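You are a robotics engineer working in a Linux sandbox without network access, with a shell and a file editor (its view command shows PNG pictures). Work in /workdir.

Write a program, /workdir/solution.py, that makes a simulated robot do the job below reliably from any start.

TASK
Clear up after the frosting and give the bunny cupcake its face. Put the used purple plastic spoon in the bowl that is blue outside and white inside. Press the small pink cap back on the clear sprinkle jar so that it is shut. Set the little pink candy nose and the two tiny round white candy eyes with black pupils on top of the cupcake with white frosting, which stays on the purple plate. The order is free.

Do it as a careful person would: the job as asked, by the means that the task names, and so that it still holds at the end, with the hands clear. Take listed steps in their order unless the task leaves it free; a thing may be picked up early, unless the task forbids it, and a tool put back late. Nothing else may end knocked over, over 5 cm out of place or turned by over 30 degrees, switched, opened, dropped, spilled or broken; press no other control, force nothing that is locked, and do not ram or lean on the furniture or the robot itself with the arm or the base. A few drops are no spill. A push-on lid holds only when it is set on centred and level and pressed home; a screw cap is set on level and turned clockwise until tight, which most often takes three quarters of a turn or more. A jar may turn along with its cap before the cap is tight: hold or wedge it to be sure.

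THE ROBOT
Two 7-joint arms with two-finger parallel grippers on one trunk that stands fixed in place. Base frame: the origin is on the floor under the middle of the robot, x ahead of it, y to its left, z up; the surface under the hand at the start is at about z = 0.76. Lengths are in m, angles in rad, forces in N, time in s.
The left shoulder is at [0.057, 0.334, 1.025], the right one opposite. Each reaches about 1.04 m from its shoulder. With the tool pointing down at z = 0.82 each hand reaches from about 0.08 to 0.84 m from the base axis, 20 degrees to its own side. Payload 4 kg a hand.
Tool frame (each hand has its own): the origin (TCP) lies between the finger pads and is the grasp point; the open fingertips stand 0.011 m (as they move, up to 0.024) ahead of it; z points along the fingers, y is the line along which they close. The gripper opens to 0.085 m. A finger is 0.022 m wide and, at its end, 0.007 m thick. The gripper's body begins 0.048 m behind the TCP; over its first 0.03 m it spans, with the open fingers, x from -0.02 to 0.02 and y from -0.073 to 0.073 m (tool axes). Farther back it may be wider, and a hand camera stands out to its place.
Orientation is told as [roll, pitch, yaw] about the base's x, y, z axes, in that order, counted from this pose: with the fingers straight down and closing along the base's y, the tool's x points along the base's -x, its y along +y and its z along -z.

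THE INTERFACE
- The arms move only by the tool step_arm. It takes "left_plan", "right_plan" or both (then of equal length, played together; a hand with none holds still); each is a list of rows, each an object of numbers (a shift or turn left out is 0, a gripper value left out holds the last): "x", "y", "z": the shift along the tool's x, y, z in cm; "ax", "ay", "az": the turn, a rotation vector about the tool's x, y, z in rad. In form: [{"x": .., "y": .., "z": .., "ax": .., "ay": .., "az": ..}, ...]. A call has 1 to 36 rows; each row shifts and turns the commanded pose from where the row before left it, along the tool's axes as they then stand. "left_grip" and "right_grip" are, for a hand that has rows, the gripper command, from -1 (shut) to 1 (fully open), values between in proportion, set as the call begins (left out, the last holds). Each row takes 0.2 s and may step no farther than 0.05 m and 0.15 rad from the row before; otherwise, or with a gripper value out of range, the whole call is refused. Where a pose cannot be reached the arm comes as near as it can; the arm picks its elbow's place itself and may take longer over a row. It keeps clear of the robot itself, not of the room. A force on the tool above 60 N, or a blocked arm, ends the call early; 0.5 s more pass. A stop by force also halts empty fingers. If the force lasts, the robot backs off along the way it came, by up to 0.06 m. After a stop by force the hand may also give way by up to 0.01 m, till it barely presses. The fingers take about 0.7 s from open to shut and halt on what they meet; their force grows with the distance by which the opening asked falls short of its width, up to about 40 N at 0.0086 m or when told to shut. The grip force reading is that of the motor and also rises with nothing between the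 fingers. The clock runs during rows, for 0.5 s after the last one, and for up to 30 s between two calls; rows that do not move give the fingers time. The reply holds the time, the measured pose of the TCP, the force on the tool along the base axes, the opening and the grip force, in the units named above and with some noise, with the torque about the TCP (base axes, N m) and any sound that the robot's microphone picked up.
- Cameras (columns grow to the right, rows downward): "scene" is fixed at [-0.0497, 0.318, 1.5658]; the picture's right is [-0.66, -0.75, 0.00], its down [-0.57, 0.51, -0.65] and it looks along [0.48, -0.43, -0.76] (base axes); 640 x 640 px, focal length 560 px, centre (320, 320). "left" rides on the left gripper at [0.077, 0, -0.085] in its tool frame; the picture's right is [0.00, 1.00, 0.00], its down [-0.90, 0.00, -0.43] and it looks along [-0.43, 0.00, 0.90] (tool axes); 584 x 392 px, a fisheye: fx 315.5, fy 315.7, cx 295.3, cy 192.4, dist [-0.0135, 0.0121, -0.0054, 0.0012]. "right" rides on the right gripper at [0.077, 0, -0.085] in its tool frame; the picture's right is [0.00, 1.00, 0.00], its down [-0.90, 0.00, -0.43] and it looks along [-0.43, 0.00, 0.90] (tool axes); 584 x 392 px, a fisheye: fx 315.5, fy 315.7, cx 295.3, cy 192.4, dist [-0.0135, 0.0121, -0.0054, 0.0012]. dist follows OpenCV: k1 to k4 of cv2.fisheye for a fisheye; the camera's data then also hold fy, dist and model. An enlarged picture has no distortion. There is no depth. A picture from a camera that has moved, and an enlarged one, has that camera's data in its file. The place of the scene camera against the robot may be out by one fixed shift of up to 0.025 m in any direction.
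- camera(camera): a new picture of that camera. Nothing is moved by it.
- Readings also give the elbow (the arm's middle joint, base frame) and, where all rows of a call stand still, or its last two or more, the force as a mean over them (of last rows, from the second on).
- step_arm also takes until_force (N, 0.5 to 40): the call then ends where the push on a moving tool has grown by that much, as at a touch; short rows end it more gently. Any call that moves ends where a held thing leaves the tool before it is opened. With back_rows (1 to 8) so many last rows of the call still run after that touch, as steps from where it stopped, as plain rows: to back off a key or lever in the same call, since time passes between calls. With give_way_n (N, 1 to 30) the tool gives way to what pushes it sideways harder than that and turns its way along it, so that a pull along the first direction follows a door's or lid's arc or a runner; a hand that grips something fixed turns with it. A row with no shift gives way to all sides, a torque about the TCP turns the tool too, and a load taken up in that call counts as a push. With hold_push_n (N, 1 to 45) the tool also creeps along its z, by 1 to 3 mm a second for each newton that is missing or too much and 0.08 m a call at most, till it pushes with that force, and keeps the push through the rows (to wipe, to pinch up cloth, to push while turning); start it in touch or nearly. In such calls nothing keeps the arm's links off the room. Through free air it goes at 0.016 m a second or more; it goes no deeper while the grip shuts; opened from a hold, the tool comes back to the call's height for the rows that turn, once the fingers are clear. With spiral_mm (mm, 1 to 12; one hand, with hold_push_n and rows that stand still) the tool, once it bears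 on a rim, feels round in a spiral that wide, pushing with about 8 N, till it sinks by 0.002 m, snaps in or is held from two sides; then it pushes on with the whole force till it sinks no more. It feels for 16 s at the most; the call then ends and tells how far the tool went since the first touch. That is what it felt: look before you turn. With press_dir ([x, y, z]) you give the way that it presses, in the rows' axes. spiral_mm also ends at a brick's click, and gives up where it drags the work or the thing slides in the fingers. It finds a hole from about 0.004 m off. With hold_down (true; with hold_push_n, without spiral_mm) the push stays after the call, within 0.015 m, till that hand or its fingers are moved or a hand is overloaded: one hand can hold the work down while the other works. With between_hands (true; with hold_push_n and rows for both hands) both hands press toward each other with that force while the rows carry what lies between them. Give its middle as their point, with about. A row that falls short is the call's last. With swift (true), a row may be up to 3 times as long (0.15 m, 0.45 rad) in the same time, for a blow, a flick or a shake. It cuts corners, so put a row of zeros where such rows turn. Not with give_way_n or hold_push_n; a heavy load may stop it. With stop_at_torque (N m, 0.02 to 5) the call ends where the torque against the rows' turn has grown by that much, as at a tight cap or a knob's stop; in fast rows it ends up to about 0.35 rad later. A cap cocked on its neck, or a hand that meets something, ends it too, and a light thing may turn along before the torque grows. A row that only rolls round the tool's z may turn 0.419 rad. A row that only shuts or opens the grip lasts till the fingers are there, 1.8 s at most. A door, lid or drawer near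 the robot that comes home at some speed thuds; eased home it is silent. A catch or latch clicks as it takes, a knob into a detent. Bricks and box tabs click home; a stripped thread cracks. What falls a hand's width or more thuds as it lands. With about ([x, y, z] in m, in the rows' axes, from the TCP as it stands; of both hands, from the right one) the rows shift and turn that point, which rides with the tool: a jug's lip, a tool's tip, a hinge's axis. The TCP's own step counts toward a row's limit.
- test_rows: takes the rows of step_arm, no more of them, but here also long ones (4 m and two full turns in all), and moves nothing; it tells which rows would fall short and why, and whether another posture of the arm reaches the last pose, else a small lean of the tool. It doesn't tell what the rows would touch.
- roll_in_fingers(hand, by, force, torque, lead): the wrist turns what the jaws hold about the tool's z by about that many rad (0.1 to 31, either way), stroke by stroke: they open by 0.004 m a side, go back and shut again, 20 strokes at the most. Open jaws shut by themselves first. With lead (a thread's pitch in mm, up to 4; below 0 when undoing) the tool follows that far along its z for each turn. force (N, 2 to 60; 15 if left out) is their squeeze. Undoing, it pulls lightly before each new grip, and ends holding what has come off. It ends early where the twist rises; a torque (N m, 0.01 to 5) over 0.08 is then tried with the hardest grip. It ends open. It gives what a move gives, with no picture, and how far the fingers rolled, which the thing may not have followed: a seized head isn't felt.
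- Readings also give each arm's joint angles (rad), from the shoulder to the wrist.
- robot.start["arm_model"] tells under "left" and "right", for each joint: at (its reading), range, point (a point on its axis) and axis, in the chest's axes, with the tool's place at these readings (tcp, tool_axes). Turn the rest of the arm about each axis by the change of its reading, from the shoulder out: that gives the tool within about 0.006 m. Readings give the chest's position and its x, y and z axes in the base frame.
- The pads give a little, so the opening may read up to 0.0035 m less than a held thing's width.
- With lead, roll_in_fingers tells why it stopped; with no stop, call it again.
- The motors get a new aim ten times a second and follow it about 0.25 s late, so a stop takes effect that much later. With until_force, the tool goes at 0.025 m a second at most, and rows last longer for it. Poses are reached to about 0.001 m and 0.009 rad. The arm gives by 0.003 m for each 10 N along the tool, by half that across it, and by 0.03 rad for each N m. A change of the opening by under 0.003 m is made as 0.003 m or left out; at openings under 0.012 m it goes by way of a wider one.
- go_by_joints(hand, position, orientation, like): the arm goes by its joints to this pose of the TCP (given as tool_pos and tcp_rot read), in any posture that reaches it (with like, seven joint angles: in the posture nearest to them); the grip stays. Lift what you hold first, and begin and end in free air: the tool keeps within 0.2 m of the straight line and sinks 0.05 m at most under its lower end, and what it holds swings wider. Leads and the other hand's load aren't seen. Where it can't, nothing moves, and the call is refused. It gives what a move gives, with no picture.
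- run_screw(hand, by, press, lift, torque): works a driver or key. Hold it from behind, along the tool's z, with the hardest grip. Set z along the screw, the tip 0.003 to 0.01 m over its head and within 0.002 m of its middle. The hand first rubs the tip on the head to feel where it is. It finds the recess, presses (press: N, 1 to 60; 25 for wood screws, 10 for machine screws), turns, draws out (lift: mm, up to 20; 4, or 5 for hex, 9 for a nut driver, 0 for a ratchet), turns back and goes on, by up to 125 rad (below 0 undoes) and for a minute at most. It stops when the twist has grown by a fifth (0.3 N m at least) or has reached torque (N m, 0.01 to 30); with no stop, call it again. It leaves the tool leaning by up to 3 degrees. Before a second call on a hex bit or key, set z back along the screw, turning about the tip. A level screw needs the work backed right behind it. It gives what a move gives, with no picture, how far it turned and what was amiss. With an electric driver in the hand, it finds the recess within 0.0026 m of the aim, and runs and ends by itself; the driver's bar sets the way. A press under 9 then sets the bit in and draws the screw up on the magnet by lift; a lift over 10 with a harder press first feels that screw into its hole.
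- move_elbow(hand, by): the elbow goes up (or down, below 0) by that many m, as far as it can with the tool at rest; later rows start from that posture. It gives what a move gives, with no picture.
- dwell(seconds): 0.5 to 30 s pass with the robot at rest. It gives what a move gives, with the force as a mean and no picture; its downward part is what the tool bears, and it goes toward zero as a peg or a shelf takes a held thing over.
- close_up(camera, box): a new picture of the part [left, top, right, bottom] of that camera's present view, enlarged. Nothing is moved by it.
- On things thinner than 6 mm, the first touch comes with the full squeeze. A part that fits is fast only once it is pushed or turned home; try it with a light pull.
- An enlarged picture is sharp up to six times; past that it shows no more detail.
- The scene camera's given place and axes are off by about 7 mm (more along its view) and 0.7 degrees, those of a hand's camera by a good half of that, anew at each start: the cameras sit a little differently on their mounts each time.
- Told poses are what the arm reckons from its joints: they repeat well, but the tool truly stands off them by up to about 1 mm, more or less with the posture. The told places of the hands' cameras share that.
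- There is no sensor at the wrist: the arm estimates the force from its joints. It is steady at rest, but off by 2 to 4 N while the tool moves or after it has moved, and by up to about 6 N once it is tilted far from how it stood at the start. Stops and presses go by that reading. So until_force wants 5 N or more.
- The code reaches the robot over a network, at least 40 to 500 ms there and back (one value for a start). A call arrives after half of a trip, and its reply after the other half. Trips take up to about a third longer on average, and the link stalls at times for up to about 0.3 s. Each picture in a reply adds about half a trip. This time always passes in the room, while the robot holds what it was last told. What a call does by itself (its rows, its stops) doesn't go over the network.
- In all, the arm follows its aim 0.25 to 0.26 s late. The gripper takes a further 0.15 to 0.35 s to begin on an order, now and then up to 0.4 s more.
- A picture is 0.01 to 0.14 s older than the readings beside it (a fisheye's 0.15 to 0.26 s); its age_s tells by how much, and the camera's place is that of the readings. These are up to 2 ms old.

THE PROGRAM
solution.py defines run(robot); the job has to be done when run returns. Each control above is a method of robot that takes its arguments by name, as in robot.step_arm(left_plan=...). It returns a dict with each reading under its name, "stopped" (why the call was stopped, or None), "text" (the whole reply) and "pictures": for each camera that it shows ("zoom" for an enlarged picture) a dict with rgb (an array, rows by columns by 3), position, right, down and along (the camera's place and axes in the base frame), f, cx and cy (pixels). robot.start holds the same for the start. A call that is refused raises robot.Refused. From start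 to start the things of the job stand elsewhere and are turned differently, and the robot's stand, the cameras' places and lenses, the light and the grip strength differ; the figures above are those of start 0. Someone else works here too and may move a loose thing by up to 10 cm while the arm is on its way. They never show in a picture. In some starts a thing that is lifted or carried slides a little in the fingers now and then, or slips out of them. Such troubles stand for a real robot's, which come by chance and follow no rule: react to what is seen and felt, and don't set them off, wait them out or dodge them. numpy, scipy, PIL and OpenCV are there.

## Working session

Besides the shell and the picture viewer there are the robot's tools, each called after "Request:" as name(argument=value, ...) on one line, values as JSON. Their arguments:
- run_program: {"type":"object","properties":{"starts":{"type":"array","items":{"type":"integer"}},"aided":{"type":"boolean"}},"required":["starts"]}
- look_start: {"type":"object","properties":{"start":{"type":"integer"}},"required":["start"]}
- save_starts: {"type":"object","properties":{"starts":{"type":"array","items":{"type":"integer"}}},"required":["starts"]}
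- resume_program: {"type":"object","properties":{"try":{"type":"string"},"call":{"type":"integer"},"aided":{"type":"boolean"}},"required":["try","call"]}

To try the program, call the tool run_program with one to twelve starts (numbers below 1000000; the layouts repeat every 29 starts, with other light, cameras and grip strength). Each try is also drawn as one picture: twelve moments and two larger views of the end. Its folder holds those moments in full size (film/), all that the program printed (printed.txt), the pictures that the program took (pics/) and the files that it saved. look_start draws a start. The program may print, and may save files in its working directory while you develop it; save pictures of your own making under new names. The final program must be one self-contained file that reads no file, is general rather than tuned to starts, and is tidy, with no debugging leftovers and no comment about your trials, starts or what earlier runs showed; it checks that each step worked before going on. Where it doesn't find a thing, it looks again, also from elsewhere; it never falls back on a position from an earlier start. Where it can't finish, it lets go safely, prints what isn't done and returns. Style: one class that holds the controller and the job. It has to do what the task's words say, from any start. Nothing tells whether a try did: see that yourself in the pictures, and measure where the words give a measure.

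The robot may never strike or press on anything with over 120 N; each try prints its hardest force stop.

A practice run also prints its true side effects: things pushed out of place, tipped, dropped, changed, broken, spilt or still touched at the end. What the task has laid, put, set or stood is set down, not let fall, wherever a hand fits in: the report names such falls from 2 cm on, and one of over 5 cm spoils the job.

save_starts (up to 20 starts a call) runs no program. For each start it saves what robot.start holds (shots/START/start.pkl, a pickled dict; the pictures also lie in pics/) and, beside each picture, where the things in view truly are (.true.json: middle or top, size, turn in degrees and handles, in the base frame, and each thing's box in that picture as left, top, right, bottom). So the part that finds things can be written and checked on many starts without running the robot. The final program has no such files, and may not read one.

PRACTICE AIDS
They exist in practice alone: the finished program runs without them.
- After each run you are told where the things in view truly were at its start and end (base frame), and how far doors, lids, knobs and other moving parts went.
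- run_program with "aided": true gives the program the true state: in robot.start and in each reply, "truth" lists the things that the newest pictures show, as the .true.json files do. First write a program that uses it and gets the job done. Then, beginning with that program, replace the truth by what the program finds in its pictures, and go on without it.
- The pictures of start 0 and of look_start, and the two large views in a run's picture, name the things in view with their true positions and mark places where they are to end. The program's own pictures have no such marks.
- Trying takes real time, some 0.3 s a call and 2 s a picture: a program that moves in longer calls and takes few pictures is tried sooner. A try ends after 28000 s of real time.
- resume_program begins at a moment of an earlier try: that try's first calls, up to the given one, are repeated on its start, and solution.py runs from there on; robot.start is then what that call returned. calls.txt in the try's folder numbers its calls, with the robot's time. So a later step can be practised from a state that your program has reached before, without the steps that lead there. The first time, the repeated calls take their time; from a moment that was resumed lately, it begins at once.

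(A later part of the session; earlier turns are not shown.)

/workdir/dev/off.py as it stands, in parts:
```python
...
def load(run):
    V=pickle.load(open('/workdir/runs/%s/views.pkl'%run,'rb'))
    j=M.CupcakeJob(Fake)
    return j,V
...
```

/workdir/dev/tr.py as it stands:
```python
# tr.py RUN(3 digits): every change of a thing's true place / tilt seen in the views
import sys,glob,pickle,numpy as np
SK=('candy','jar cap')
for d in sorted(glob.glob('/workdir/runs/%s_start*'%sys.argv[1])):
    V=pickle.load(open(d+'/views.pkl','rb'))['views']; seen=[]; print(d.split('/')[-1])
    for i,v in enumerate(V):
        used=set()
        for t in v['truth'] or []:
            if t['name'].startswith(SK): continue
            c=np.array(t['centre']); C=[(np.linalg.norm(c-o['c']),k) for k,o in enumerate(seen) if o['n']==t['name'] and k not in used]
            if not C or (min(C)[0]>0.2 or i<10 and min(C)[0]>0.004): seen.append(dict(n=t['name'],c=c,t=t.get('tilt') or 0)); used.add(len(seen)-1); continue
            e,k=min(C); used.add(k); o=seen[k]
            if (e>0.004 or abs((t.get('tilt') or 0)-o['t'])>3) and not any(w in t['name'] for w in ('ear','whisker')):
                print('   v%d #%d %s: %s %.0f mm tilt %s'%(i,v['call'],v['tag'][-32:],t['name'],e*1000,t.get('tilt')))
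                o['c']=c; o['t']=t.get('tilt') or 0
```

```bash
cd /workdir; awk '/> shut_jar/{f=1} /> add_candy/{f=0} f' runs/038_start2910/log.txt | cut -c1-170 | grep -v "fit_edges\|VIEW" | head -90
```

```text
> shut_jar
  > find jar
    > peer left jar [0.6144 0.1800 0.8640] 0.0000
      #21 r t42.6 n19 [0.3601 -0.4799 1.0401] F [0.4, -0.6, 0.5] w 0.0204 g0.1
      #22 l t45.8 n12 [0.6150 0.1638 0.9555] F [0.5, 0.9, 1.5] w 0.0853 g0.0
    > measure left jar [0.6144 0.1800 0.8640]
      < measure_jar [0.6133 0.1797 0.8640] ERR[jar] mm [-1.7  0.7] z 0.812 tilt 0 cpu0.3
    < measure [0.6133 0.1797 0.8640] ERR[jar] mm [-1.7  0.7] z 0.812 tilt 0 cpu0.5
  < best_pose [0.6133 0.1797 0.9030 1.5812 0.0000] cpu0.1
  < amount 0.3108 cpu0.0
  > find cap left
    > peer left cap [0.3773 0.2394 0.7660] 0.0000
      #26 l t50.6 n14 [0.3770 0.2789 0.9202] F [-0.1, -0.4, 1.4] w 0.0853 g0.1
    > measure left cap [0.3773 0.2394 0.7660]
      < measure_cap [0.3782 0.2407 0.7650] ERR[cap] mm [-1.8  0.7] z 0.765 tilt 0 cpu0.1
    < measure [0.3782 0.2407 0.7650] ERR[cap] mm [-1.8  0.7] z 0.765 tilt 0 cpu0.3
  > pick left cap [0.3782 0.2407 0.7650]
    < best_pose [0.3789 0.2407 0.7775 1.5730 0.0000] cpu0.1
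    #29 l t53.7 n8 [0.3787 0.2412 0.8375] F [1.5, 0.5, 4.0] w 0.0683 g0.0
    #30 l t56.3 n10 [0.3792 0.2410 0.8070] F [-1.2, -0.2, 0.7] w 0.0683 g0.0
    > measure left cap [0.3782 0.2407 0.7650]
      < measure_cap [0.3785 0.2417 0.7650] ERR[cap] mm [-1.5  1.7] z 0.765 tilt 0 cpu0.1
    < measure [0.3785 0.2417 0.7650] ERR[cap] mm [-1.5  1.7] z 0.765 tilt 0 cpu0.2
    > grasp left cap [0.3792 0.2417 0.7775 1.5730 0.0000] 0.0500
      #32 l t58.1 n4 [0.3790 0.2412 0.7932] F [-1.3, 1.7, 1.5] w 0.0683 g0.1
      #33 l t59.7 n5 [0.3796 0.2421 0.7846] F [-1.1, 1.5, 3.4] w 0.0683 g0.0
      #34 l t62.7 n20 [0.3796 0.2421 0.7766] F [-0.9, 1.9, 4.0] w 0.0683 g0.2 stopped in row 12 (left hand): the force on the tool changed by as much as was asked; the co
      #35 l t63.5 n1 [0.3793 0.2421 0.7809] F [-0.2, 1.5, 2.9] w 0.0683 g0.0
      #36 l t65.5 n4 [0.3794 0.2421 0.7810] F [0.4, 1.4, 5.0] w 0.0537 g18.8
    #37 l t67.3 n6 [0.3792 0.2417 0.7949] F [-0.2, 1.8, 2.0] w 0.0537 g18.5
    > check_load
      < measure_cap [0.3786 0.2412 0.7789] ERR[cap] mm [-1.4  1.2] z 0.779 tilt 1 cpu0.1
  > set_cap left
    < best_pose [0.6140 0.1801 0.9020 1.5812 0.0020] cpu0.1
    #39 l t74.1 n28 [0.6146 0.1792 0.9035] F [-1.7, 1.1, 2.3] w 0.0530 g18.1
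    < measure_jar [0.6134 0.1799 0.8640] ERR[jar] mm [-1.6  0.9] z 0.812 tilt 0 cpu0.1
    > check_load
      < measure_cap [0.6137 0.1799 0.8875] ERR[cap] mm [-1.3  2.9] z 0.889 tilt 0 cpu0.1
    > hook_cap left 1.5812 0.0020
      #41 l t76.4 n6 [0.6145 0.1893 0.8942] F [1.0, 0.6, 1.2] w 0.0530 g17.9
      #42 l t77.8 n4 [0.6137 0.1887 0.8931] F [1.1, 0.6, 1.6] w 0.0530 g17.8
      #43 l t80.0 n8 [0.6145 0.1884 0.8870] F [1.9, 0.4, 3.3] w 0.0530 g18.0
      #44 l t81.8 n6 [0.6145 0.1835 0.8868] F [0.1, 2.0, 2.4] w 0.0530 g17.9
      #45 l t85.2 n23 [0.6152 0.1757 0.8830] F [1.4, 1.7, 0.4] w 0.0530 g17.4 stopped in row 14 (left hand): the force on the tool changed by as much as was asked; the co
    #46 l t86.5 n3 [0.6143 0.1748 0.8919] F [-0.4, 0.9, 1.9] w 0.0530 g18.1
    #47 l t88.2 n6 [0.6145 0.1797 0.9020] F [-1.1, -0.8, 0.2] w 0.0530 g17.7
    !! RuntimeError the cap did not go over the jar's neck
  !! RuntimeError the cap did not go over the jar's neck
> recover
  > put_back [0.3794 0.2421 0.7810 1.5710 0.0020]
    #48 l t94.3 n27 [0.3790 0.2417 0.8462] F [-1.9, -0.1, 1.5] w 0.0524 g16.7
    #49 l t98.0 n15 [0.3796 0.2416 0.7869] F [0.8, 2.5, 2.5] w 0.0524 g16.0
    #50 l t100.0 n7 [0.3790 0.2414 0.7805] F [0.1, 0.6, 4.7] w 0.0524 g16.0
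    > lose
    > let_go left 0.0680 0.0200
      #51 l t101.8 n4 [0.3789 0.2414 0.7797] F [-0.1, 0.9, 2.2] w 0.0687 g0.1
      #52 l t103.6 n6 [0.3792 0.2412 0.8003] F [0.6, 0.2, 1.3] w 0.0687 g0.1
  > let_go left 0.0767 0.1047
    #53 l t105.2 n4 [0.3792 0.2412 0.8002] F [0.5, 0.3, 1.3] w 0.0768 g0.2
    #54 l t108.6 n14 [0.3788 0.2422 0.9047] F [-1.3, 0.2, 1.9] w 0.0768 g0.2
> shut_jar
  > find jar
    > peer left jar [0.6134 0.1799 0.8640] 1.2000
      #55 l t112.7 n17 [0.6280 0.1739 0.9549] F [-1.5, 0.6, 1.8] w 0.0853 g0.0
    > measure left jar [0.6134 0.1799 0.8640]
      < measure_jar [0.6142 0.1767 0.8640] ERR[jar] mm [-1.8 -0.3] z 0.812 tilt 0 cpu0.3
    < measure [0.6142 0.1767 0.8640] ERR[jar] mm [-1.8 -0.3] z 0.812 tilt 0 cpu0.4
  < best_pose [0.6142 0.1767 0.9030 2.7721 0.0000] cpu0.1
  < amount 0.1893 cpu0.0
  > find cap left
    > peer left cap [0.3781 0.2421 0.7645] 1.2000
      #59 l t118.0 n16 [0.3504 0.2123 0.9199] F [0.9, 0.4, 3.0] w 0.0853 g0.1
    > measure left cap [0.3781 0.2421 0.7645]
      < measure_cap [0.3789 0.2394 0.7650] ERR[cap] mm [-1.1 -0.6] z 0.765 tilt 0 cpu0.1
    < measure [0.3789 0.2394 0.7650] ERR[cap] mm [-1.1 -0.6] z 0.765 tilt 0 cpu0.2
  > pick left cap [0.3789 0.2394 0.7650]
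    < best_pose [0.3783 0.2399 0.7775 3.9605 0.0000] cpu0.1
    #62 l t121.0 n8 [0.3786 0.2398 0.8372] F [0.9, -1.1, 1.7] w 0.0683 g0.1
    #63 l t123.4 n9 [0.3788 0.2403 0.8073] F [-0.4, -0.5, 1.7] w 0.0683 g0.1
    > measure left cap [0.3789 0.2394 0.7650]
      < measure_cap [0.3784 0.2382 0.7650] ERR[cap] mm [-1.6 -1.8] z 0.765 tilt 0 cpu0.1
    < measure [0.3784 0.2382 0.7650] ERR[cap] mm [-1.6 -1.8] z 0.765 tilt 0 cpu0.2
    > grasp left cap [0.3779 0.2387 0.7775 3.9605 0.0000] 0.0500
      #65 l t125.2 n4 [0.3778 0.2381 0.7929] F [-0.5, 1.2, 1.6] w 0.0683 g0.0
      #66 l t126.8 n5 [0.3776 0.2389 0.7845] F [-0.3, 1.5, 1.6] w 0.0683 g0.0
      #67 l t129.5 n20 [0.3782 0.2388 0.7765] F [-0.1, 2.3, 2.9] w 0.0683 g0.2 stopped in row 10 (left hand): the force on the tool changed by as much as was asked; the c
      #68 l t130.3 n1 [0.3781 0.2389 0.7801] F [0.4, 2.3, 1.1] w 0.0683 g0.0
      #69 l t132.1 n4 [0.3780 0.2389 0.7804] F [0.6, 2.5, 0.5] w 0.0537 g17.9
    #70 l t133.9 n6 [0.3777 0.2390 0.7944] F [-0.2, 2.8, 0.9] w 0.0537 g18.6
    > check_load
```

```bash
cd /workdir; cat dev/build.sh; dev/build.sh dev; wc -l solution.py
```

```text
#!/bin/bash
# build.sh final | dev [extra.py]
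cd /workdir
if [ "$1" = final ]; then cat src/[0-9]*.py > solution.py; else cat src/[0-8]*.py dev/wrap.py $2 > solution.py; fi
python3 -c "import ast;ast.parse(open('solution.py').read())" && wc -l solution.py
1491 solution.py
1491 solution.py
```

Request:
run_program(starts=[2912,2913,2914,2915,2916,2917,2918,5812,5814,5816,5817,5818], aided=true)

```text
start 2912: the program ran to its end; ended at 328 s after 166 calls; force stops 0; side effects: none; picture: runs/039_start2912/film.png
truly, at the start (base frame, m): plastic spoon middle [0.437, -0.433, 0.766], turned -29.0 degrees; cereal bowl middle [0.381, -0.28, 0.794], turned -179.0 degrees; sprinkle jar middle [0.766, 0.168, 0.812], turned -121.0 degrees; candy nose middle [0.562, -0.085, 0.762], turned 59.0 degrees; frosted cupcake middle [0.352, -0.075, 0.789]; sugar bunny ear middle [0.392, -0.133, 0.765], turned 114.0 degrees; sugar bunny ear middle [0.404, -0.106, 0.765], turned 98.0 degrees; jar cap middle [0.43, 0.19, 0.765], turned 90.0 degrees; liquorice whisker middle [0.328, -0.137, 0.764], turned 150.0 degrees; plastic plate middle [0.35, -0.094, 0.77], turned 93.0 degrees; plastic plate middle [0.695, -0.234, 0.77], turned 86.0 degrees; liquorice whisker middle [0.316, -0.112, 0.764], turned 120.0 degrees; sugar bunny ear middle [0.698, -0.272, 0.765], turned -100.0 degrees; turntable platter middle [0.665, -0.48, 0.823], turned to 0.0 degrees (shut 0.0, open 360.0); liquorice whisker middle [0.295, -0.088, 0.764], turned 90.0 degrees; sugar bunny ear middle [0.73, -0.269, 0.765], turned 100.0 degrees
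truly, at the end (base frame, m): plastic spoon middle [0.378, -0.255, 0.808], turned -77.0 degrees; cereal bowl middle [0.381, -0.28, 0.794], turned -179.0 degrees; sprinkle jar middle [0.767, 0.166, 0.812], turned -119.0 degrees; candy nose middle [0.375, -0.074, 0.811], turned 64.0 degrees; frosted cupcake middle [0.352, -0.075, 0.789]; candy eye middle [0.359, -0.091, 0.812], turned 171.0 degrees; candy eye middle [0.358, -0.059, 0.812], turned 143.0 degrees; plain cupcake in a blue case middle [0.39, 0.605, 0.801]; golden syrup bottle flip lid middle [0.62, 0.45, 0.931], turned to -0.0 degrees (shut 0.0, open 150.0); plastic spoon middle [0.41, 0.381, 0.766], turned -174.0 degrees; golden syrup bottle middle [0.62, 0.45, 0.843], turned 110.0 degrees; cooling rack middle [0.5, 0.64, 0.769], turned -180.0 degrees; plain cupcake in a pink case middle [0.499, 0.68, 0.801]; plain cupcake in a yellow case middle [0.609, 0.601, 0.802]; turntable platter middle [0.665, -0.48, 0.823], turned to 0.0 degrees (shut 0.0, open 360.0); liquorice whisker middle [0.328, -0.137, 0.764], turned 150.0 degrees
truly, parts that move: turntable platter turns from 0 (shut) to 360 (open) degrees: 0 at the start, 0 to 0 on the way, 0 at the end; golden syrup bottle flip lid turns from 0 (shut) to 150 (open) degrees: -0 at the start, -0 to -0 on the way, -0 at the end

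start 2913: the program ran to its end; ended at 303 s after 159 calls; force stops 0; side effects: none; picture: runs/039_start2913/film.png
truly, at the start (base frame, m): plastic spoon middle [0.317, -0.291, 0.766], turned 163.0 degrees; cereal bowl middle [0.519, -0.25, 0.794], turned 90.0 degrees; sprinkle jar middle [0.742, 0.074, 0.812], turned 91.0 degrees; candy nose middle [0.564, -0.085, 0.762], turned 53.0 degrees; frosted cupcake middle [0.356, -0.081, 0.789]; candy eye middle [0.633, 0.169, 0.762], turned -8.0 degrees; candy eye middle [0.64, 0.194, 0.762], turned -97.0 degrees; jar cap middle [0.38, 0.14, 0.765], turned 90.0 degrees; golden syrup bottle flip lid middle [0.57, 0.4, 0.931], turned to -0.0 degrees (shut 0.0, open 150.0); sugar bunny ear middle [0.396, -0.139, 0.765], turned 114.0 degrees; liquorice whisker middle [0.332, -0.143, 0.764], turned 150.0 degrees; sugar bunny ear middle [0.408, -0.112, 0.765], turned 98.0 degrees; plastic plate middle [0.354, -0.1, 0.77], turned 93.0 degrees; liquorice whisker middle [0.32, -0.118, 0.764], turned 120.0 degrees; liquorice whisker middle [0.299, -0.094, 0.764], turned 90.0 degrees; golden syrup bottle middle [0.57, 0.4, 0.843], turned 110.0 degrees
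truly, at the end (base frame, m): plastic spoon middle [0.547, -0.255, 0.806], turned 167.0 degrees; cereal bowl middle [0.519, -0.25, 0.794], turned 90.0 degrees; sprinkle jar middle [0.744, 0.064, 0.812], turned 86.0 degrees; candy nose middle [0.378, -0.081, 0.811], turned 54.0 degrees; frosted cupcake middle [0.356, -0.081, 0.789]; candy eye middle [0.361, -0.098, 0.813], turned 164.0 degrees; candy eye middle [0.361, -0.065, 0.812], turned -36.0 degrees; plain cupcake in a pink case middle [0.45, 0.63, 0.801]; plastic spoon middle [0.414, 0.375, 0.766], turned -174.0 degrees; cooling rack middle [0.45, 0.59, 0.769], turned 180.0 degrees; golden syrup bottle middle [0.57, 0.4, 0.843], turned 110.0 degrees; plain cupcake in a yellow case middle [0.56, 0.551, 0.802]; turntable platter middle [0.615, -0.53, 0.823], turned to 0.0 degrees (shut 0.0, open 360.0); ramekin middle [0.675, 0.345, 0.783], turned 90.0 degrees; liquorice whisker middle [0.332, -0.143, 0.764], turned 150.0 degrees; sugar bunny ear middle [0.396, -0.139, 0.765], turned 114.0 degrees
truly, parts that move: golden syrup bottle flip lid turns from 0 (shut) to 150 (open) degrees: -0 at the start, -0 to -0 on the way, -0 at the end; turntable platter turns from 0 (shut) to 360 (open) degrees: 0 at the start, 0 to 0 on the way, 0 at the end

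start 2914: the program ran to its end; ended at 267 s after 148 calls; force stops 0; side effects: none; picture: runs/039_start2914/film.png
truly, at the start (base frame, m): plastic spoon middle [0.42, -0.361, 0.766], turned 66.0 degrees; cereal bowl middle [0.478, -0.146, 0.794], turned -3.0 degrees; sprinkle jar middle [0.511, 0.387, 0.812], turned 15.0 degrees; candy nose middle [0.493, 0.025, 0.762], turned 166.0 degrees; frosted cupcake middle [0.352, 0.065, 0.789]; golden syrup bottle flip lid middle [0.62, 0.5, 0.931], turned to -0.0 degrees (shut 0.0, open 150.0); golden syrup bottle middle [0.62, 0.5, 0.843], turned 110.0 degrees; plastic spoon middle [0.41, 0.521, 0.766], turned -174.0 degrees; jar cap middle [0.43, 0.24, 0.765], turned 90.0 degrees; sugar bunny ear middle [0.392, 0.007, 0.765], turned 114.0 degrees; sugar bunny ear middle [0.404, 0.034, 0.765], turned 98.0 degrees; ramekin middle [0.725, 0.445, 0.783], turned 90.0 degrees; liquorice whisker middle [0.328, 0.003, 0.764], turned 150.0 degrees; plain cupcake in a blue case middle [0.39, 0.654, 0.801]; plastic plate middle [0.35, 0.046, 0.77], turned 93.0 degrees; plain cupcake in a yellow case middle [0.61, 0.651, 0.802]
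truly, at the end (base frame, m): plastic spoon middle [0.485, -0.171, 0.808], turned 109.0 degrees; cereal bowl middle [0.478, -0.146, 0.794], turned -3.0 degrees; sprinkle jar middle [0.512, 0.391, 0.812], turned 16.0 degrees; candy nose middle [0.375, 0.064, 0.811], turned 177.0 degrees; frosted cupcake middle [0.352, 0.065, 0.789]; candy eye middle [0.358, 0.081, 0.812], turned 72.0 degrees; candy eye middle [0.357, 0.047, 0.813], turned -61.0 degrees; jar cap middle [0.512, 0.391, 0.861], turned 79.0 degrees; plastic spoon middle [0.41, 0.521, 0.766], turned -174.0 degrees; golden syrup bottle flip lid middle [0.62, 0.5, 0.931], turned to -0.0 degrees (shut 0.0, open 150.0); plain cupcake in a blue case middle [0.39, 0.654, 0.801]; golden syrup bottle middle [0.62, 0.5, 0.843], turned 110.0 degrees; cooling rack middle [0.5, 0.69, 0.769], turned 180.0 degrees; plain cupcake in a pink case middle [0.5, 0.73, 0.801]; turntable platter middle [0.665, -0.43, 0.823], turned to 0.0 degrees (shut 0.0, open 360.0); plain cupcake in a yellow case middle [0.61, 0.651, 0.802]
truly, parts that move: golden syrup bottle flip lid turns from 0 (shut) to 150 (open) degrees: -0 at the start, -0 to -0 on the way, -0 at the end; turntable platter turns from 0 (shut) to 360 (open) degrees: 0 at the start, 0 to 0 on the way, 0 at the end

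start 2915: the program ran to its end; ended at 321 s after 154 calls; force stops 0; side effects: none; picture: runs/039_start2915/film.png
truly, at the start (base frame, m): plastic spoon middle [0.393, -0.498, 0.766], turned 89.0 degrees; cereal bowl middle [0.515, -0.272, 0.794], turned 90.0 degrees; sprinkle jar middle [0.601, 0.212, 0.812], turned -38.0 degrees; candy nose middle [0.703, 0.074, 0.762], turned 135.0 degrees; frosted cupcake middle [0.352, -0.103, 0.789]; sugar bunny ear middle [0.392, -0.161, 0.765], turned 114.0 degrees; sugar bunny ear middle [0.404, -0.134, 0.765], turned 98.0 degrees; liquorice whisker middle [0.328, -0.165, 0.764], turned 150.0 degrees; plastic plate middle [0.35, -0.122, 0.77], turned 93.0 degrees; liquorice whisker middle [0.316, -0.14, 0.764], turned 120.0 degrees; jar cap middle [0.43, 0.19, 0.765], turned 90.0 degrees; plastic plate middle [0.695, -0.262, 0.77], turned 86.0 degrees; sugar bunny ear middle [0.698, -0.3, 0.765], turned -100.0 degrees; turntable platter middle [0.665, -0.48, 0.823], turned to 0.0 degrees (shut 0.0, open 360.0); liquorice whisker middle [0.296, -0.116, 0.764], turned 90.0 degrees; sugar bunny ear middle [0.728, -0.22, 0.765], turned 130.0 degrees
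truly, at the end (base frame, m): plastic spoon middle [0.518, -0.299, 0.807], turned 96.0 degrees; cereal bowl middle [0.515, -0.272, 0.794], turned 90.0 degrees; sprinkle jar middle [0.602, 0.208, 0.812], turned -40.0 degrees; candy nose middle [0.377, -0.103, 0.81], turned 134.0 degrees; frosted cupcake middle [0.352, -0.103, 0.789]; candy eye middle [0.358, -0.086, 0.812], turned 147.0 degrees; candy eye middle [0.356, -0.119, 0.812], turned 172.0 degrees; plain cupcake in a blue case middle [0.39, 0.605, 0.801]; golden syrup bottle flip lid middle [0.62, 0.45, 0.931], turned to -0.0 degrees (shut 0.0, open 150.0); plastic spoon middle [0.41, 0.353, 0.766], turned -174.0 degrees; golden syrup bottle middle [0.62, 0.45, 0.843], turned 110.0 degrees; cooling rack middle [0.5, 0.64, 0.769], turned -180.0 degrees; plain cupcake in a pink case middle [0.499, 0.68, 0.801]; plain cupcake in a yellow case middle [0.609, 0.601, 0.802]; turntable platter middle [0.665, -0.48, 0.823], turned to 0.0 degrees (shut 0.0, open 360.0); jar cap middle [0.602, 0.208, 0.861], turned 108.0 degrees
truly, parts that move: turntable platter turns from 0 (shut) to 360 (open) degrees: 0 at the start, 0 to 0 on the way, 0 at the end; golden syrup bottle flip lid turns from 0 (shut) to 150 (open) degrees: -0 at the start, -0 to -0 on the way, -0 at the end

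start 2916: the program ran to its end; ended at 312 s after 163 calls; force stops 0; side effects: none; picture: runs/039_start2916/film.png
truly, at the start (base frame, m): plastic spoon middle [0.336, -0.234, 0.766], turned -114.0 degrees; cereal bowl middle [0.592, -0.2, 0.794], turned 90.0 degrees; sprinkle jar middle [0.736, 0.17, 0.812], turned 46.0 degrees; candy nose middle [0.596, 0.145, 0.762], turned -97.0 degrees; frosted cupcake middle [0.429, -0.031, 0.789]; candy eye middle [0.722, 0.071, 0.762], turned 130.0 degrees; candy eye middle [0.701, 0.239, 0.762], turned -119.0 degrees; jar cap middle [0.43, 0.19, 0.765], turned 90.0 degrees; golden syrup bottle flip lid middle [0.62, 0.45, 0.931], turned to -0.0 degrees (shut 0.0, open 150.0); liquorice whisker middle [0.405, -0.093, 0.764], turned 150.0 degrees; sugar bunny ear middle [0.469, -0.089, 0.765], turned 114.0 degrees; plastic plate middle [0.427, -0.05, 0.77], turned 93.0 degrees; sugar bunny ear middle [0.481, -0.062, 0.765], turned 98.0 degrees; plastic spoon middle [0.487, 0.425, 0.766], turned -174.0 degrees; golden syrup bottle middle [0.62, 0.45, 0.843], turned 110.0 degrees
truly, at the end (base frame, m): plastic spoon middle [0.604, -0.174, 0.806], turned -115.0 degrees; cereal bowl middle [0.592, -0.2, 0.794], turned 90.0 degrees; sprinkle jar middle [0.738, 0.164, 0.812], turned 47.0 degrees; candy nose middle [0.452, -0.031, 0.811], turned -101.0 degrees; frosted cupcake middle [0.429, -0.031, 0.789]; candy eye middle [0.434, -0.015, 0.812], turned 139.0 degrees; candy eye middle [0.435, -0.049, 0.813], turned 27.0 degrees; plain cupcake in a blue case middle [0.39, 0.604, 0.801]; golden syrup bottle middle [0.62, 0.45, 0.843], turned 110.0 degrees; cooling rack middle [0.5, 0.64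, 0.769], turned 180.0 degrees; plain cupcake in a pink case middle [0.5, 0.68, 0.801]; turntable platter middle [0.665, -0.48, 0.823], turned to 0.0 degrees (shut 0.0, open 360.0); cake turntable middle [0.665, -0.48, 0.786], turned 90.0 degrees
truly, parts that move: golden syrup bottle flip lid turns from 0 (shut) to 150 (open) degrees: -0 at the start, -0 to -0 on the way, -0 at the end; turntable platter turns from 0 (shut) to 360 (open) degrees: 0 at the start, 0 to 0 on the way, 0 at the end

start 2917: the program ran to its end; ended at 330 s after 174 calls; force stops 0; side effects: none; picture: runs/039_start2917/film.png
truly, at the start (base frame, m): plastic spoon middle [0.463, -0.346, 0.766], turned -103.0 degrees; cereal bowl middle [0.597, -0.2, 0.794], turned 90.0 degrees; sprinkle jar middle [0.584, 0.215, 0.812], turned -30.0 degrees; candy nose middle [0.613, 0.141, 0.762], turned 43.0 degrees; frosted cupcake middle [0.434, -0.031, 0.789]; liquorice whisker middle [0.41, -0.093, 0.764], turned 150.0 degrees; sugar bunny ear middle [0.474, -0.089, 0.765], turned 114.0 degrees; liquorice whisker middle [0.398, -0.068, 0.764], turned 120.0 degrees; plastic plate middle [0.432, -0.05, 0.77], turned 93.0 degrees; sugar bunny ear middle [0.486, -0.062, 0.765], turned 98.0 degrees; liquorice whisker middle [0.377, -0.044, 0.764], turned 90.0 degrees; jar cap middle [0.48, 0.19, 0.765], turned 90.0 degrees; golden syrup bottle flip lid middle [0.67, 0.45, 0.931], turned to -0.0 degrees (shut 0.0, open 150.0); plastic spoon middle [0.492, 0.425, 0.766], turned -174.0 degrees
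truly, at the end (base frame, m): plastic spoon middle [0.603, -0.174, 0.808], turned -103.0 degrees; cereal bowl middle [0.597, -0.2, 0.794], turned 90.0 degrees; sprinkle jar middle [0.587, 0.212, 0.812], turned -29.0 degrees; candy nose middle [0.458, -0.032, 0.811], turned 47.0 degrees; frosted cupcake middle [0.434, -0.031, 0.789]; candy eye middle [0.438, -0.047, 0.812], turned -44.0 degrees; candy eye middle [0.441, -0.016, 0.812], turned 118.0 degrees; plain cupcake in a blue case middle [0.44, 0.605, 0.801]; plastic spoon middle [0.492, 0.425, 0.766], turned -174.0 degrees; golden syrup bottle flip lid middle [0.67, 0.45, 0.931], turned to -0.0 degrees (shut 0.0, open 150.0); cooling rack middle [0.55, 0.64, 0.769], turned -180.0 degrees; plain cupcake in a pink case middle [0.549, 0.68, 0.801]; golden syrup bottle middle [0.67, 0.45, 0.843], turned 110.0 degrees; jar cap middle [0.587, 0.212, 0.861], turned 91.0 degrees; plain cupcake in a yellow case middle [0.659, 0.601, 0.802]; turntable platter middle [0.715, -0.48, 0.823], turned to 0.0 degrees (shut 0.0, open 360.0)
truly, parts that move: golden syrup bottle flip lid turns from 0 (shut) to 150 (open) degrees: -0 at the start, -0 to -0 on the way, -0 at the end; turntable platter turns from 0 (shut) to 360 (open) degrees: 0 at the start, 0 to 0 on the way, 0 at the end
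At the eye: the eye has been moved, or is hidden from this side

start 2918: the program ran to its end; ended at 318 s after 172 calls; force stops 0; side effects: none; picture: runs/039_start2918/film.png
truly, at the start (base frame, m): plastic spoon middle [0.419, -0.435, 0.766], turned -56.0 degrees; cereal bowl middle [0.565, -0.248, 0.794], turned -172.0 degrees; sprinkle jar middle [0.648, 0.114, 0.812], turned -117.0 degrees; candy nose middle [0.651, -0.041, 0.762], turned 64.0 degrees; frosted cupcake middle [0.424, -0.031, 0.789]; candy eye middle [0.687, 0.001, 0.762], turned 132.0 degrees; candy eye middle [0.545, -0.051, 0.762], turned -156.0 degrees; liquorice whisker middle [0.4, -0.093, 0.764], turned 150.0 degrees; sugar bunny ear middle [0.464, -0.089, 0.765], turned 114.0 degrees; liquorice whisker middle [0.388, -0.068, 0.764], turned 120.0 degrees; plastic plate middle [0.422, -0.05, 0.77], turned 93.0 degrees; sugar bunny ear middle [0.476, -0.062, 0.765], turned 98.0 degrees; liquorice whisker middle [0.367, -0.044, 0.764], turned 90.0 degrees; jar cap middle [0.43, 0.19, 0.765], turned 90.0 degrees
truly, at the end (base frame, m): plastic spoon middle [0.569, -0.222, 0.808], turned -99.0 degrees; cereal bowl middle [0.565, -0.248, 0.794], turned -172.0 degrees; sprinkle jar middle [0.649, 0.109, 0.812], turned -118.0 degrees; candy nose middle [0.446, -0.029, 0.811], turned 64.0 degrees; frosted cupcake middle [0.424, -0.031, 0.789]; candy eye middle [0.434, -0.048, 0.813], turned 35.0 degrees; candy eye middle [0.429, -0.016, 0.812], turned -32.0 degrees; plain cupcake in a blue case middle [0.39, 0.604, 0.801]; plastic spoon middle [0.482, 0.425, 0.766], turned -174.0 degrees; cooling rack middle [0.5, 0.64, 0.769], turned 180.0 degrees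; plain cupcake in a pink case middle [0.5, 0.68, 0.801]; turntable platter middle [0.665, -0.48, 0.823], turned to 0.0 degrees (shut 0.0, open 360.0); cake turntable middle [0.665, -0.48, 0.786], turned 90.0 degrees
truly, parts that move: golden syrup bottle flip lid turns from 0 (shut) to 150 (open) degrees: -0 at the start, -0 to -0 on the way, -0 at the end; turntable platter turns from 0 (shut) to 360 (open) degrees: 0 at the start, 0 to 0 on the way, 0 at the end
At the spoon: the spoon is not between the fingers

start 5812: the program ran to its end; ended at 317 s after 169 calls; force stops 0; side effects: none; picture: runs/039_start5812/film.png
truly, at the start (base frame, m): plastic spoon middle [0.437, -0.433, 0.766], turned -29.0 degrees; cereal bowl middle [0.381, -0.28, 0.794], turned -179.0 degrees; sprinkle jar middle [0.766, 0.168, 0.812], turned -121.0 degrees; candy nose middle [0.562, -0.085, 0.762], turned 59.0 degrees; frosted cupcake middle [0.352, -0.075, 0.789]; candy eye middle [0.483, 0.031, 0.762], turned 174.0 degrees; jar cap middle [0.43, 0.19, 0.765], turned 90.0 degrees; sugar bunny ear middle [0.392, -0.133, 0.765], turned 114.0 degrees; liquorice whisker middle [0.328, -0.137, 0.764], turned 150.0 degrees; sugar bunny ear middle [0.404, -0.106, 0.765], turned 98.0 degrees; plastic plate middle [0.35, -0.094, 0.77], turned 93.0 degrees; liquorice whisker middle [0.316, -0.112, 0.764], turned 120.0 degrees; golden syrup bottle flip lid middle [0.62, 0.45, 0.931], turned to -0.0 degrees (shut 0.0, open 150.0)
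truly, at the end (base frame, m): plastic spoon middle [0.376, -0.254, 0.808], turned -77.0 degrees; cereal bowl middle [0.381, -0.28, 0.794], turned -179.0 degrees; sprinkle jar middle [0.767, 0.165, 0.812], turned -120.0 degrees; candy nose middle [0.377, -0.075, 0.81], turned 56.0 degrees; frosted cupcake middle [0.352, -0.075, 0.789]; candy eye middle [0.357, -0.092, 0.813], turned 167.0 degrees; candy eye middle [0.359, -0.059, 0.812], turned 143.0 degrees; plain cupcake in a blue case middle [0.39, 0.605, 0.801]; plastic spoon middle [0.41, 0.381, 0.766], turned -174.0 degrees; cooling rack middle [0.5, 0.64, 0.769], turned -180.0 degrees; turntable platter middle [0.665, -0.48, 0.823], turned to 0.0 degrees (shut 0.0, open 360.0); cake turntable middle [0.665, -0.48, 0.786], turned 90.0 degrees; liquorice whisker middle [0.328, -0.137, 0.764], turned 150.0 degrees; sugar bunny ear middle [0.392, -0.133, 0.765], turned 114.0 degrees
truly, parts that move: golden syrup bottle flip lid turns from 0 (shut) to 150 (open) degrees: -0 at the start, -0 to -0 on the way, -0 at the end; turntable platter turns from 0 (shut) to 360 (open) degrees: 0 at the start, 0 to 0 on the way, 0 at the end
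At the nose: the nose has been moved, or is hidden from this side

start 5814: the program ran to its end; ended at 278 s after 156 calls; force stops 0; side effects: none; picture: runs/039_start5814/film.png
truly, at the start (base frame, m): plastic spoon middle [0.42, -0.361, 0.766], turned 66.0 degrees; cereal bowl middle [0.478, -0.146, 0.794], turned -3.0 degrees; sprinkle jar middle [0.511, 0.387, 0.812], turned 15.0 degrees; candy nose middle [0.493, 0.025, 0.762], turned 166.0 degrees; frosted cupcake middle [0.352, 0.065, 0.789]; sugar bunny ear middle [0.392, 0.007, 0.765], turned 114.0 degrees; liquorice whisker middle [0.328, 0.003, 0.764], turned 150.0 degrees; sugar bunny ear middle [0.404, 0.034, 0.765], turned 98.0 degrees; plastic plate middle [0.35, 0.046, 0.77], turned 93.0 degrees; liquorice whisker middle [0.316, 0.028, 0.764], turned 120.0 degrees; jar cap middle [0.43, 0.24, 0.765], turned 90.0 degrees; golden syrup bottle flip lid middle [0.62, 0.5, 0.931], turned to -0.0 degrees (shut 0.0, open 150.0); plastic plate middle [0.695, -0.094, 0.77], turned 86.0 degrees
truly, at the end (base frame, m): plastic spoon middle [0.486, -0.172, 0.807], turned 109.0 degrees; cereal bowl middle [0.478, -0.146, 0.794], turned -3.0 degrees; sprinkle jar middle [0.513, 0.384, 0.812], turned 16.0 degrees; candy nose middle [0.375, 0.064, 0.811], turned 170.0 degrees; frosted cupcake middle [0.352, 0.065, 0.789]; candy eye middle [0.357, 0.08, 0.812], turned 72.0 degrees; candy eye middle [0.357, 0.048, 0.813], turned -66.0 degrees; jar cap middle [0.513, 0.384, 0.861], turned 109.0 degrees; plastic spoon middle [0.41, 0.521, 0.766], turned -174.0 degrees; plain cupcake in a blue case middle [0.389, 0.655, 0.801]; golden syrup bottle middle [0.62, 0.5, 0.843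], turned 110.0 degrees; cooling rack middle [0.5, 0.69, 0.769], turned -180.0 degrees; plain cupcake in a pink case middle [0.499, 0.73, 0.801]; turntable platter middle [0.665, -0.43, 0.823], turned to 0.0 degrees (shut 0.0, open 360.0); plain cupcake in a yellow case middle [0.609, 0.651, 0.802]
truly, parts that move: golden syrup bottle flip lid turns from 0 (shut) to 150 (open) degrees: -0 at the start, -0 to -0 on the way, -0 at the end; turntable platter turns from 0 (shut) to 360 (open) degrees: 0 at the start, 0 to 0 on the way, 0 at the end

start 5816: the program ran to its end; ended at 388 s after 177 calls; force stops 0; side effects: none; picture: runs/039_start5816/film.png
truly, at the start (base frame, m): plastic spoon middle [0.336, -0.234, 0.766], turned -114.0 degrees; cereal bowl middle [0.592, -0.2, 0.794], turned 90.0 degrees; sprinkle jar middle [0.736, 0.17, 0.812], turned 46.0 degrees; candy nose middle [0.596, 0.145, 0.762], turned -97.0 degrees; frosted cupcake middle [0.429, -0.031, 0.789]; golden syrup bottle flip lid middle [0.62, 0.45, 0.931], turned to -0.0 degrees (shut 0.0, open 150.0); jar cap middle [0.43, 0.19, 0.765], turned 90.0 degrees; golden syrup bottle middle [0.62, 0.45, 0.843], turned 110.0 degrees; plastic spoon middle [0.487, 0.425, 0.766], turned -174.0 degrees; sugar bunny ear middle [0.469, -0.089, 0.765], turned 114.0 degrees; plastic plate middle [0.427, -0.05, 0.77], turned 93.0 degrees; liquorice whisker middle [0.405, -0.093, 0.764], turned 150.0 degrees; sugar bunny ear middle [0.481, -0.062, 0.765], turned 98.0 degrees; liquorice whisker middle [0.393, -0.068, 0.764], turned 120.0 degrees; liquorice whisker middle [0.372, -0.044, 0.764], turned 90.0 degrees; ramekin middle [0.725, 0.395, 0.783], turned 90.0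 degrees
truly, at the end (base frame, m): plastic spoon middle [0.603, -0.175, 0.807], turned -114.0 degrees; cereal bowl middle [0.592, -0.2, 0.794], turned 90.0 degrees; sprinkle jar middle [0.737, 0.166, 0.812], turned 47.0 degrees; candy nose middle [0.452, -0.032, 0.811], turned -100.0 degrees; frosted cupcake middle [0.429, -0.031, 0.789]; candy eye middle [0.435, -0.05, 0.813], turned 56.0 degrees; candy eye middle [0.435, -0.016, 0.812], turned -72.0 degrees; plain cupcake in a blue case middle [0.39, 0.604, 0.801]; plastic spoon middle [0.487, 0.425, 0.766], turned -174.0 degrees; golden syrup bottle middle [0.62, 0.45, 0.843], turned 110.0 degrees; cooling rack middle [0.5, 0.64, 0.769], turned 180.0 degrees; turntable platter middle [0.665, -0.48, 0.823], turned to 0.0 degrees (shut 0.0, open 360.0); cake turntable middle [0.665, -0.48, 0.786], turned 90.0 degrees
truly, parts that move: golden syrup bottle flip lid turns from 0 (shut) to 150 (open) degrees: -0 at the start, -0 to -0 on the way, -0 at the end; turntable platter turns from 0 (shut) to 360 (open) degrees: 0 at the start, 0 to 0 on the way, 0 at the end
At the eye: the eye has been moved, or is hidden from this side

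start 5817: the program ran to its end; ended at 322 s after 172 calls; force stops 0; side effects: none; picture: runs/039_start5817/film.png
truly, at the start (base frame, m): plastic spoon middle [0.463, -0.346, 0.766], turned -103.0 degrees; cereal bowl middle [0.597, -0.2, 0.794], turned 90.0 degrees; sprinkle jar middle [0.584, 0.215, 0.812], turned -30.0 degrees; candy nose middle [0.613, 0.141, 0.762], turned 43.0 degrees; frosted cupcake middle [0.434, -0.031, 0.789]; candy eye middle [0.724, 0.139, 0.762], turned -69.0 degrees; candy eye middle [0.665, 0.233, 0.762], turned 130.0 degrees; jar cap middle [0.48, 0.19, 0.765], turned 90.0 degrees; liquorice whisker middle [0.41, -0.093, 0.764], turned 150.0 degrees; sugar bunny ear middle [0.474, -0.089, 0.765], turned 114.0 degrees; plastic plate middle [0.432, -0.05, 0.77], turned 93.0 degrees; sugar bunny ear middle [0.486, -0.062, 0.765], turned 98.0 degrees; golden syrup bottle flip lid middle [0.67, 0.45, 0.931], turned to -0.0 degrees (shut 0.0, open 150.0); plastic spoon middle [0.492, 0.425, 0.766], turned -174.0 degrees; golden syrup bottle middle [0.67, 0.45, 0.843], turned 110.0 degrees
truly, at the end (base frame, m): plastic spoon middle [0.598, -0.175, 0.808], turned -89.0 degrees; cereal bowl middle [0.597, -0.2, 0.794], turned 90.0 degrees; sprinkle jar middle [0.587, 0.214, 0.812], turned -29.0 degrees; candy nose middle [0.455, -0.031, 0.811], turned 47.0 degrees; frosted cupcake middle [0.434, -0.031, 0.789]; candy eye middle [0.442, -0.015, 0.812], turned -103.0 degrees; candy eye middle [0.438, -0.047, 0.813], turned -174.0 degrees; plastic spoon middle [0.492, 0.425, 0.766], turned -174.0 degrees; cooling rack middle [0.55, 0.64, 0.769], turned -180.0 degrees; plain cupcake in a pink case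 middle [0.549, 0.68, 0.801]; golden syrup bottle middle [0.67, 0.45, 0.843], turned 110.0 degrees; jar cap middle [0.587, 0.214, 0.861], turned 91.0 degrees; plain cupcake in a yellow case middle [0.659, 0.601, 0.802]; turntable platter middle [0.715, -0.48, 0.823], turned to 0.0 degrees (shut 0.0, open 360.0); cake turntable middle [0.715, -0.48, 0.786], turned 90.0 degrees
truly, parts that move: golden syrup bottle flip lid turns from 0 (shut) to 150 (open) degrees: -0 at the start, -0 to -0 on the way, -0 at the end; turntable platter turns from 0 (shut) to 360 (open) degrees: 0 at the start, 0 to 0 on the way, 0 at the end
At the spoon: the spoon is not between the fingers

start 5818: the program ran to its end; ended at 332 s after 152 calls; force stops 0; side effects: none; picture: runs/039_start5818/film.png
truly, at the start (base frame, m): plastic spoon middle [0.419, -0.435, 0.766], turned -56.0 degrees; cereal bowl middle [0.565, -0.248, 0.794], turned -172.0 degrees; sprinkle jar middle [0.648, 0.114, 0.812], turned -117.0 degrees; candy nose middle [0.651, -0.041, 0.762], turned 64.0 degrees; frosted cupcake middle [0.424, -0.031, 0.789]; candy eye middle [0.687, 0.001, 0.762], turned 132.0 degrees; candy eye middle [0.545, -0.051, 0.762], turned -156.0 degrees; liquorice whisker middle [0.4, -0.093, 0.764], turned 150.0 degrees; sugar bunny ear middle [0.464, -0.089, 0.765], turned 114.0 degrees; plastic plate middle [0.422, -0.05, 0.77], turned 93.0 degrees; sugar bunny ear middle [0.476, -0.062, 0.765], turned 98.0 degrees; liquorice whisker middle [0.367, -0.044, 0.764], turned 90.0 degrees; jar cap middle [0.43, 0.19, 0.765], turned 90.0 degrees
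truly, at the end (base frame, m): plastic spoon middle [0.564, -0.223, 0.808], turned -88.0 degrees; cereal bowl middle [0.565, -0.248, 0.794], turned -172.0 degrees; sprinkle jar middle [0.649, 0.109, 0.812], turned -118.0 degrees; candy nose middle [0.445, -0.03, 0.811], turned 66.0 degrees; frosted cupcake middle [0.424, -0.031, 0.789]; candy eye middle [0.431, -0.049, 0.813], turned 29.0 degrees; candy eye middle [0.427, -0.017, 0.812], turned -27.0 degrees; plastic spoon middle [0.482, 0.425, 0.766], turned -174.0 degrees; cooling rack middle [0.5, 0.64, 0.769], turned 180.0 degrees; plain cupcake in a pink case middle [0.5, 0.68, 0.801]; turntable platter middle [0.665, -0.48, 0.823], turned to 0.0 degrees (shut 0.0, open 360.0); cake turntable middle [0.665, -0.48, 0.786], turned 90.0 degrees
truly, parts that move: golden syrup bottle flip lid turns from 0 (shut) to 150 (open) degrees: -0 at the start, -0 to -0 on the way, -0 at the end; turntable platter turns from 0 (shut) to 360 (open) degrees: 0 at the start, 0 to 0 on the way, 0 at the end
```

```bash
cd /workdir/dev; cat > capz.py <<'E'
import sys,glob,pickle,numpy as np
for d in sorted(glob.glob('/workdir/runs/%s_*'%sys.argv[1])):
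    V=pickle.load(open(d+'/views.pkl','rb'))['views']
    last={}
    for i,v in enumerate(V):
        for t in v.get('truth') or []:
            if t['name'] in('jar cap','sprinkle jar'): last[t['name']]=(i,t['centre'],t.get('tilt'),v['tag'])
    log=open(d+'/log.txt').read()
    print(d[-14:],last.get('jar cap'),'snap' if 'heard: snap' in log else 'NO SNAP', 'thud' if 'thud' in log else '')
E
python3 capz.py 038; python3 capz.py 039; python3 tr.py 039 | grep -v "plastic spoon"
```

```text
/038_start2900 (47, [0.35, 0.167, 0.861], 0, 'add_candy/read_face') snap 
/038_start2901 (46, [0.41, 0.052, 0.861], 0, 'add_candy/read_face') snap 
/038_start2902 (53, [0.395, 0.255, 0.861], 0, 'stow_spoon') snap 
/038_start2903 (62, [0.356, 0.057, 0.861], 0, 'add_candy/read_face') snap 
/038_start2904 (46, [0.648, 0.262, 0.861], 0, 'add_candy/read_face') snap 
/038_start2905 (53, [0.469, 0.402, 0.861], 0, 'stow_spoon') snap 
/038_start2906 (42, [0.616, 0.212, 0.861], 0, 'add_candy/pick/measure') snap 
/038_start2907 (44, [0.725, 0.333, 0.861], 0, 'add_candy/pick/measure') snap 
/038_start2908 (51, [0.545, 0.3, 0.861], 0, 'stow_spoon/pick/measure') snap 
/038_start2909 (51, [0.524, 0.271, 0.861], 0, 'stow_spoon/pick/measure') snap 
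/038_start2910 (54, [0.619, 0.181, 0.861], 0, 'add_candy/read_face') snap 
/038_start2911 (52, [0.544, 0.041, 0.861], 0, 'add_candy/read_face') snap 
/039_start2912 (35, [0.767, 0.166, 0.861], 0, 'add_candy/pick/measure') snap 
/039_start2913 (47, [0.744, 0.064, 0.861], 0, 'add_candy/read_face') snap 
/039_start2914 (53, [0.512, 0.391, 0.861], 0, 'stow_spoon') snap 
/039_start2915 (43, [0.602, 0.208, 0.861], 0, 'add_candy/pick/measure') snap 
/039_start2916 (47, [0.738, 0.164, 0.861], 0, 'add_candy/read_face') snap 
/039_start2917 (56, [0.587, 0.212, 0.861], 0, 'add_candy/read_face') snap 
/039_start2918 (46, [0.649, 0.109, 0.861], 0, 'add_candy/read_face') snap 
/039_start5812 (42, [0.767, 0.165, 0.861], 0, 'add_candy/pick/measure') snap 
/039_start5814 (53, [0.513, 0.384, 0.861], 0, 'stow_spoon') snap 
/039_start5816 (55, [0.737, 0.166, 0.861], 0, 'add_candy/read_face') snap 
/039_start5817 (46, [0.587, 0.214, 0.861], 0, 'add_candy/read_face') snap 
/039_start5818 (46, [0.649, 0.109, 0.861], 0, 'add_candy/read_face') snap 
039_start2912
039_start2913
   v20 #48 shut_jar/set_cap: sprinkle jar 7 mm tilt 0
   v21 #55 shut_jar/press_cap: sprinkle jar 4 mm tilt 0
039_start2914
   v20 #47 shut_jar/press_cap: sprinkle jar 4 mm tilt 0
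039_start2915
   v21 #55 shut_jar/press_cap: sprinkle jar 4 mm tilt 0
039_start2916
   v21 #55 shut_jar/press_cap: sprinkle jar 5 mm tilt 0
039_start2917
   v20 #48 shut_jar/press_cap: sprinkle jar 4 mm tilt 0
039_start2918
   v20 #50 shut_jar/press_cap: sprinkle jar 5 mm tilt 0
039_start5812
039_start5814
039_start5816
   v21 #55 shut_jar/press_cap: sprinkle jar 4 mm tilt 0
039_start5817
039_start5818
   v20 #47 shut_jar/press_cap: sprinkle jar 4 mm tilt 0
```

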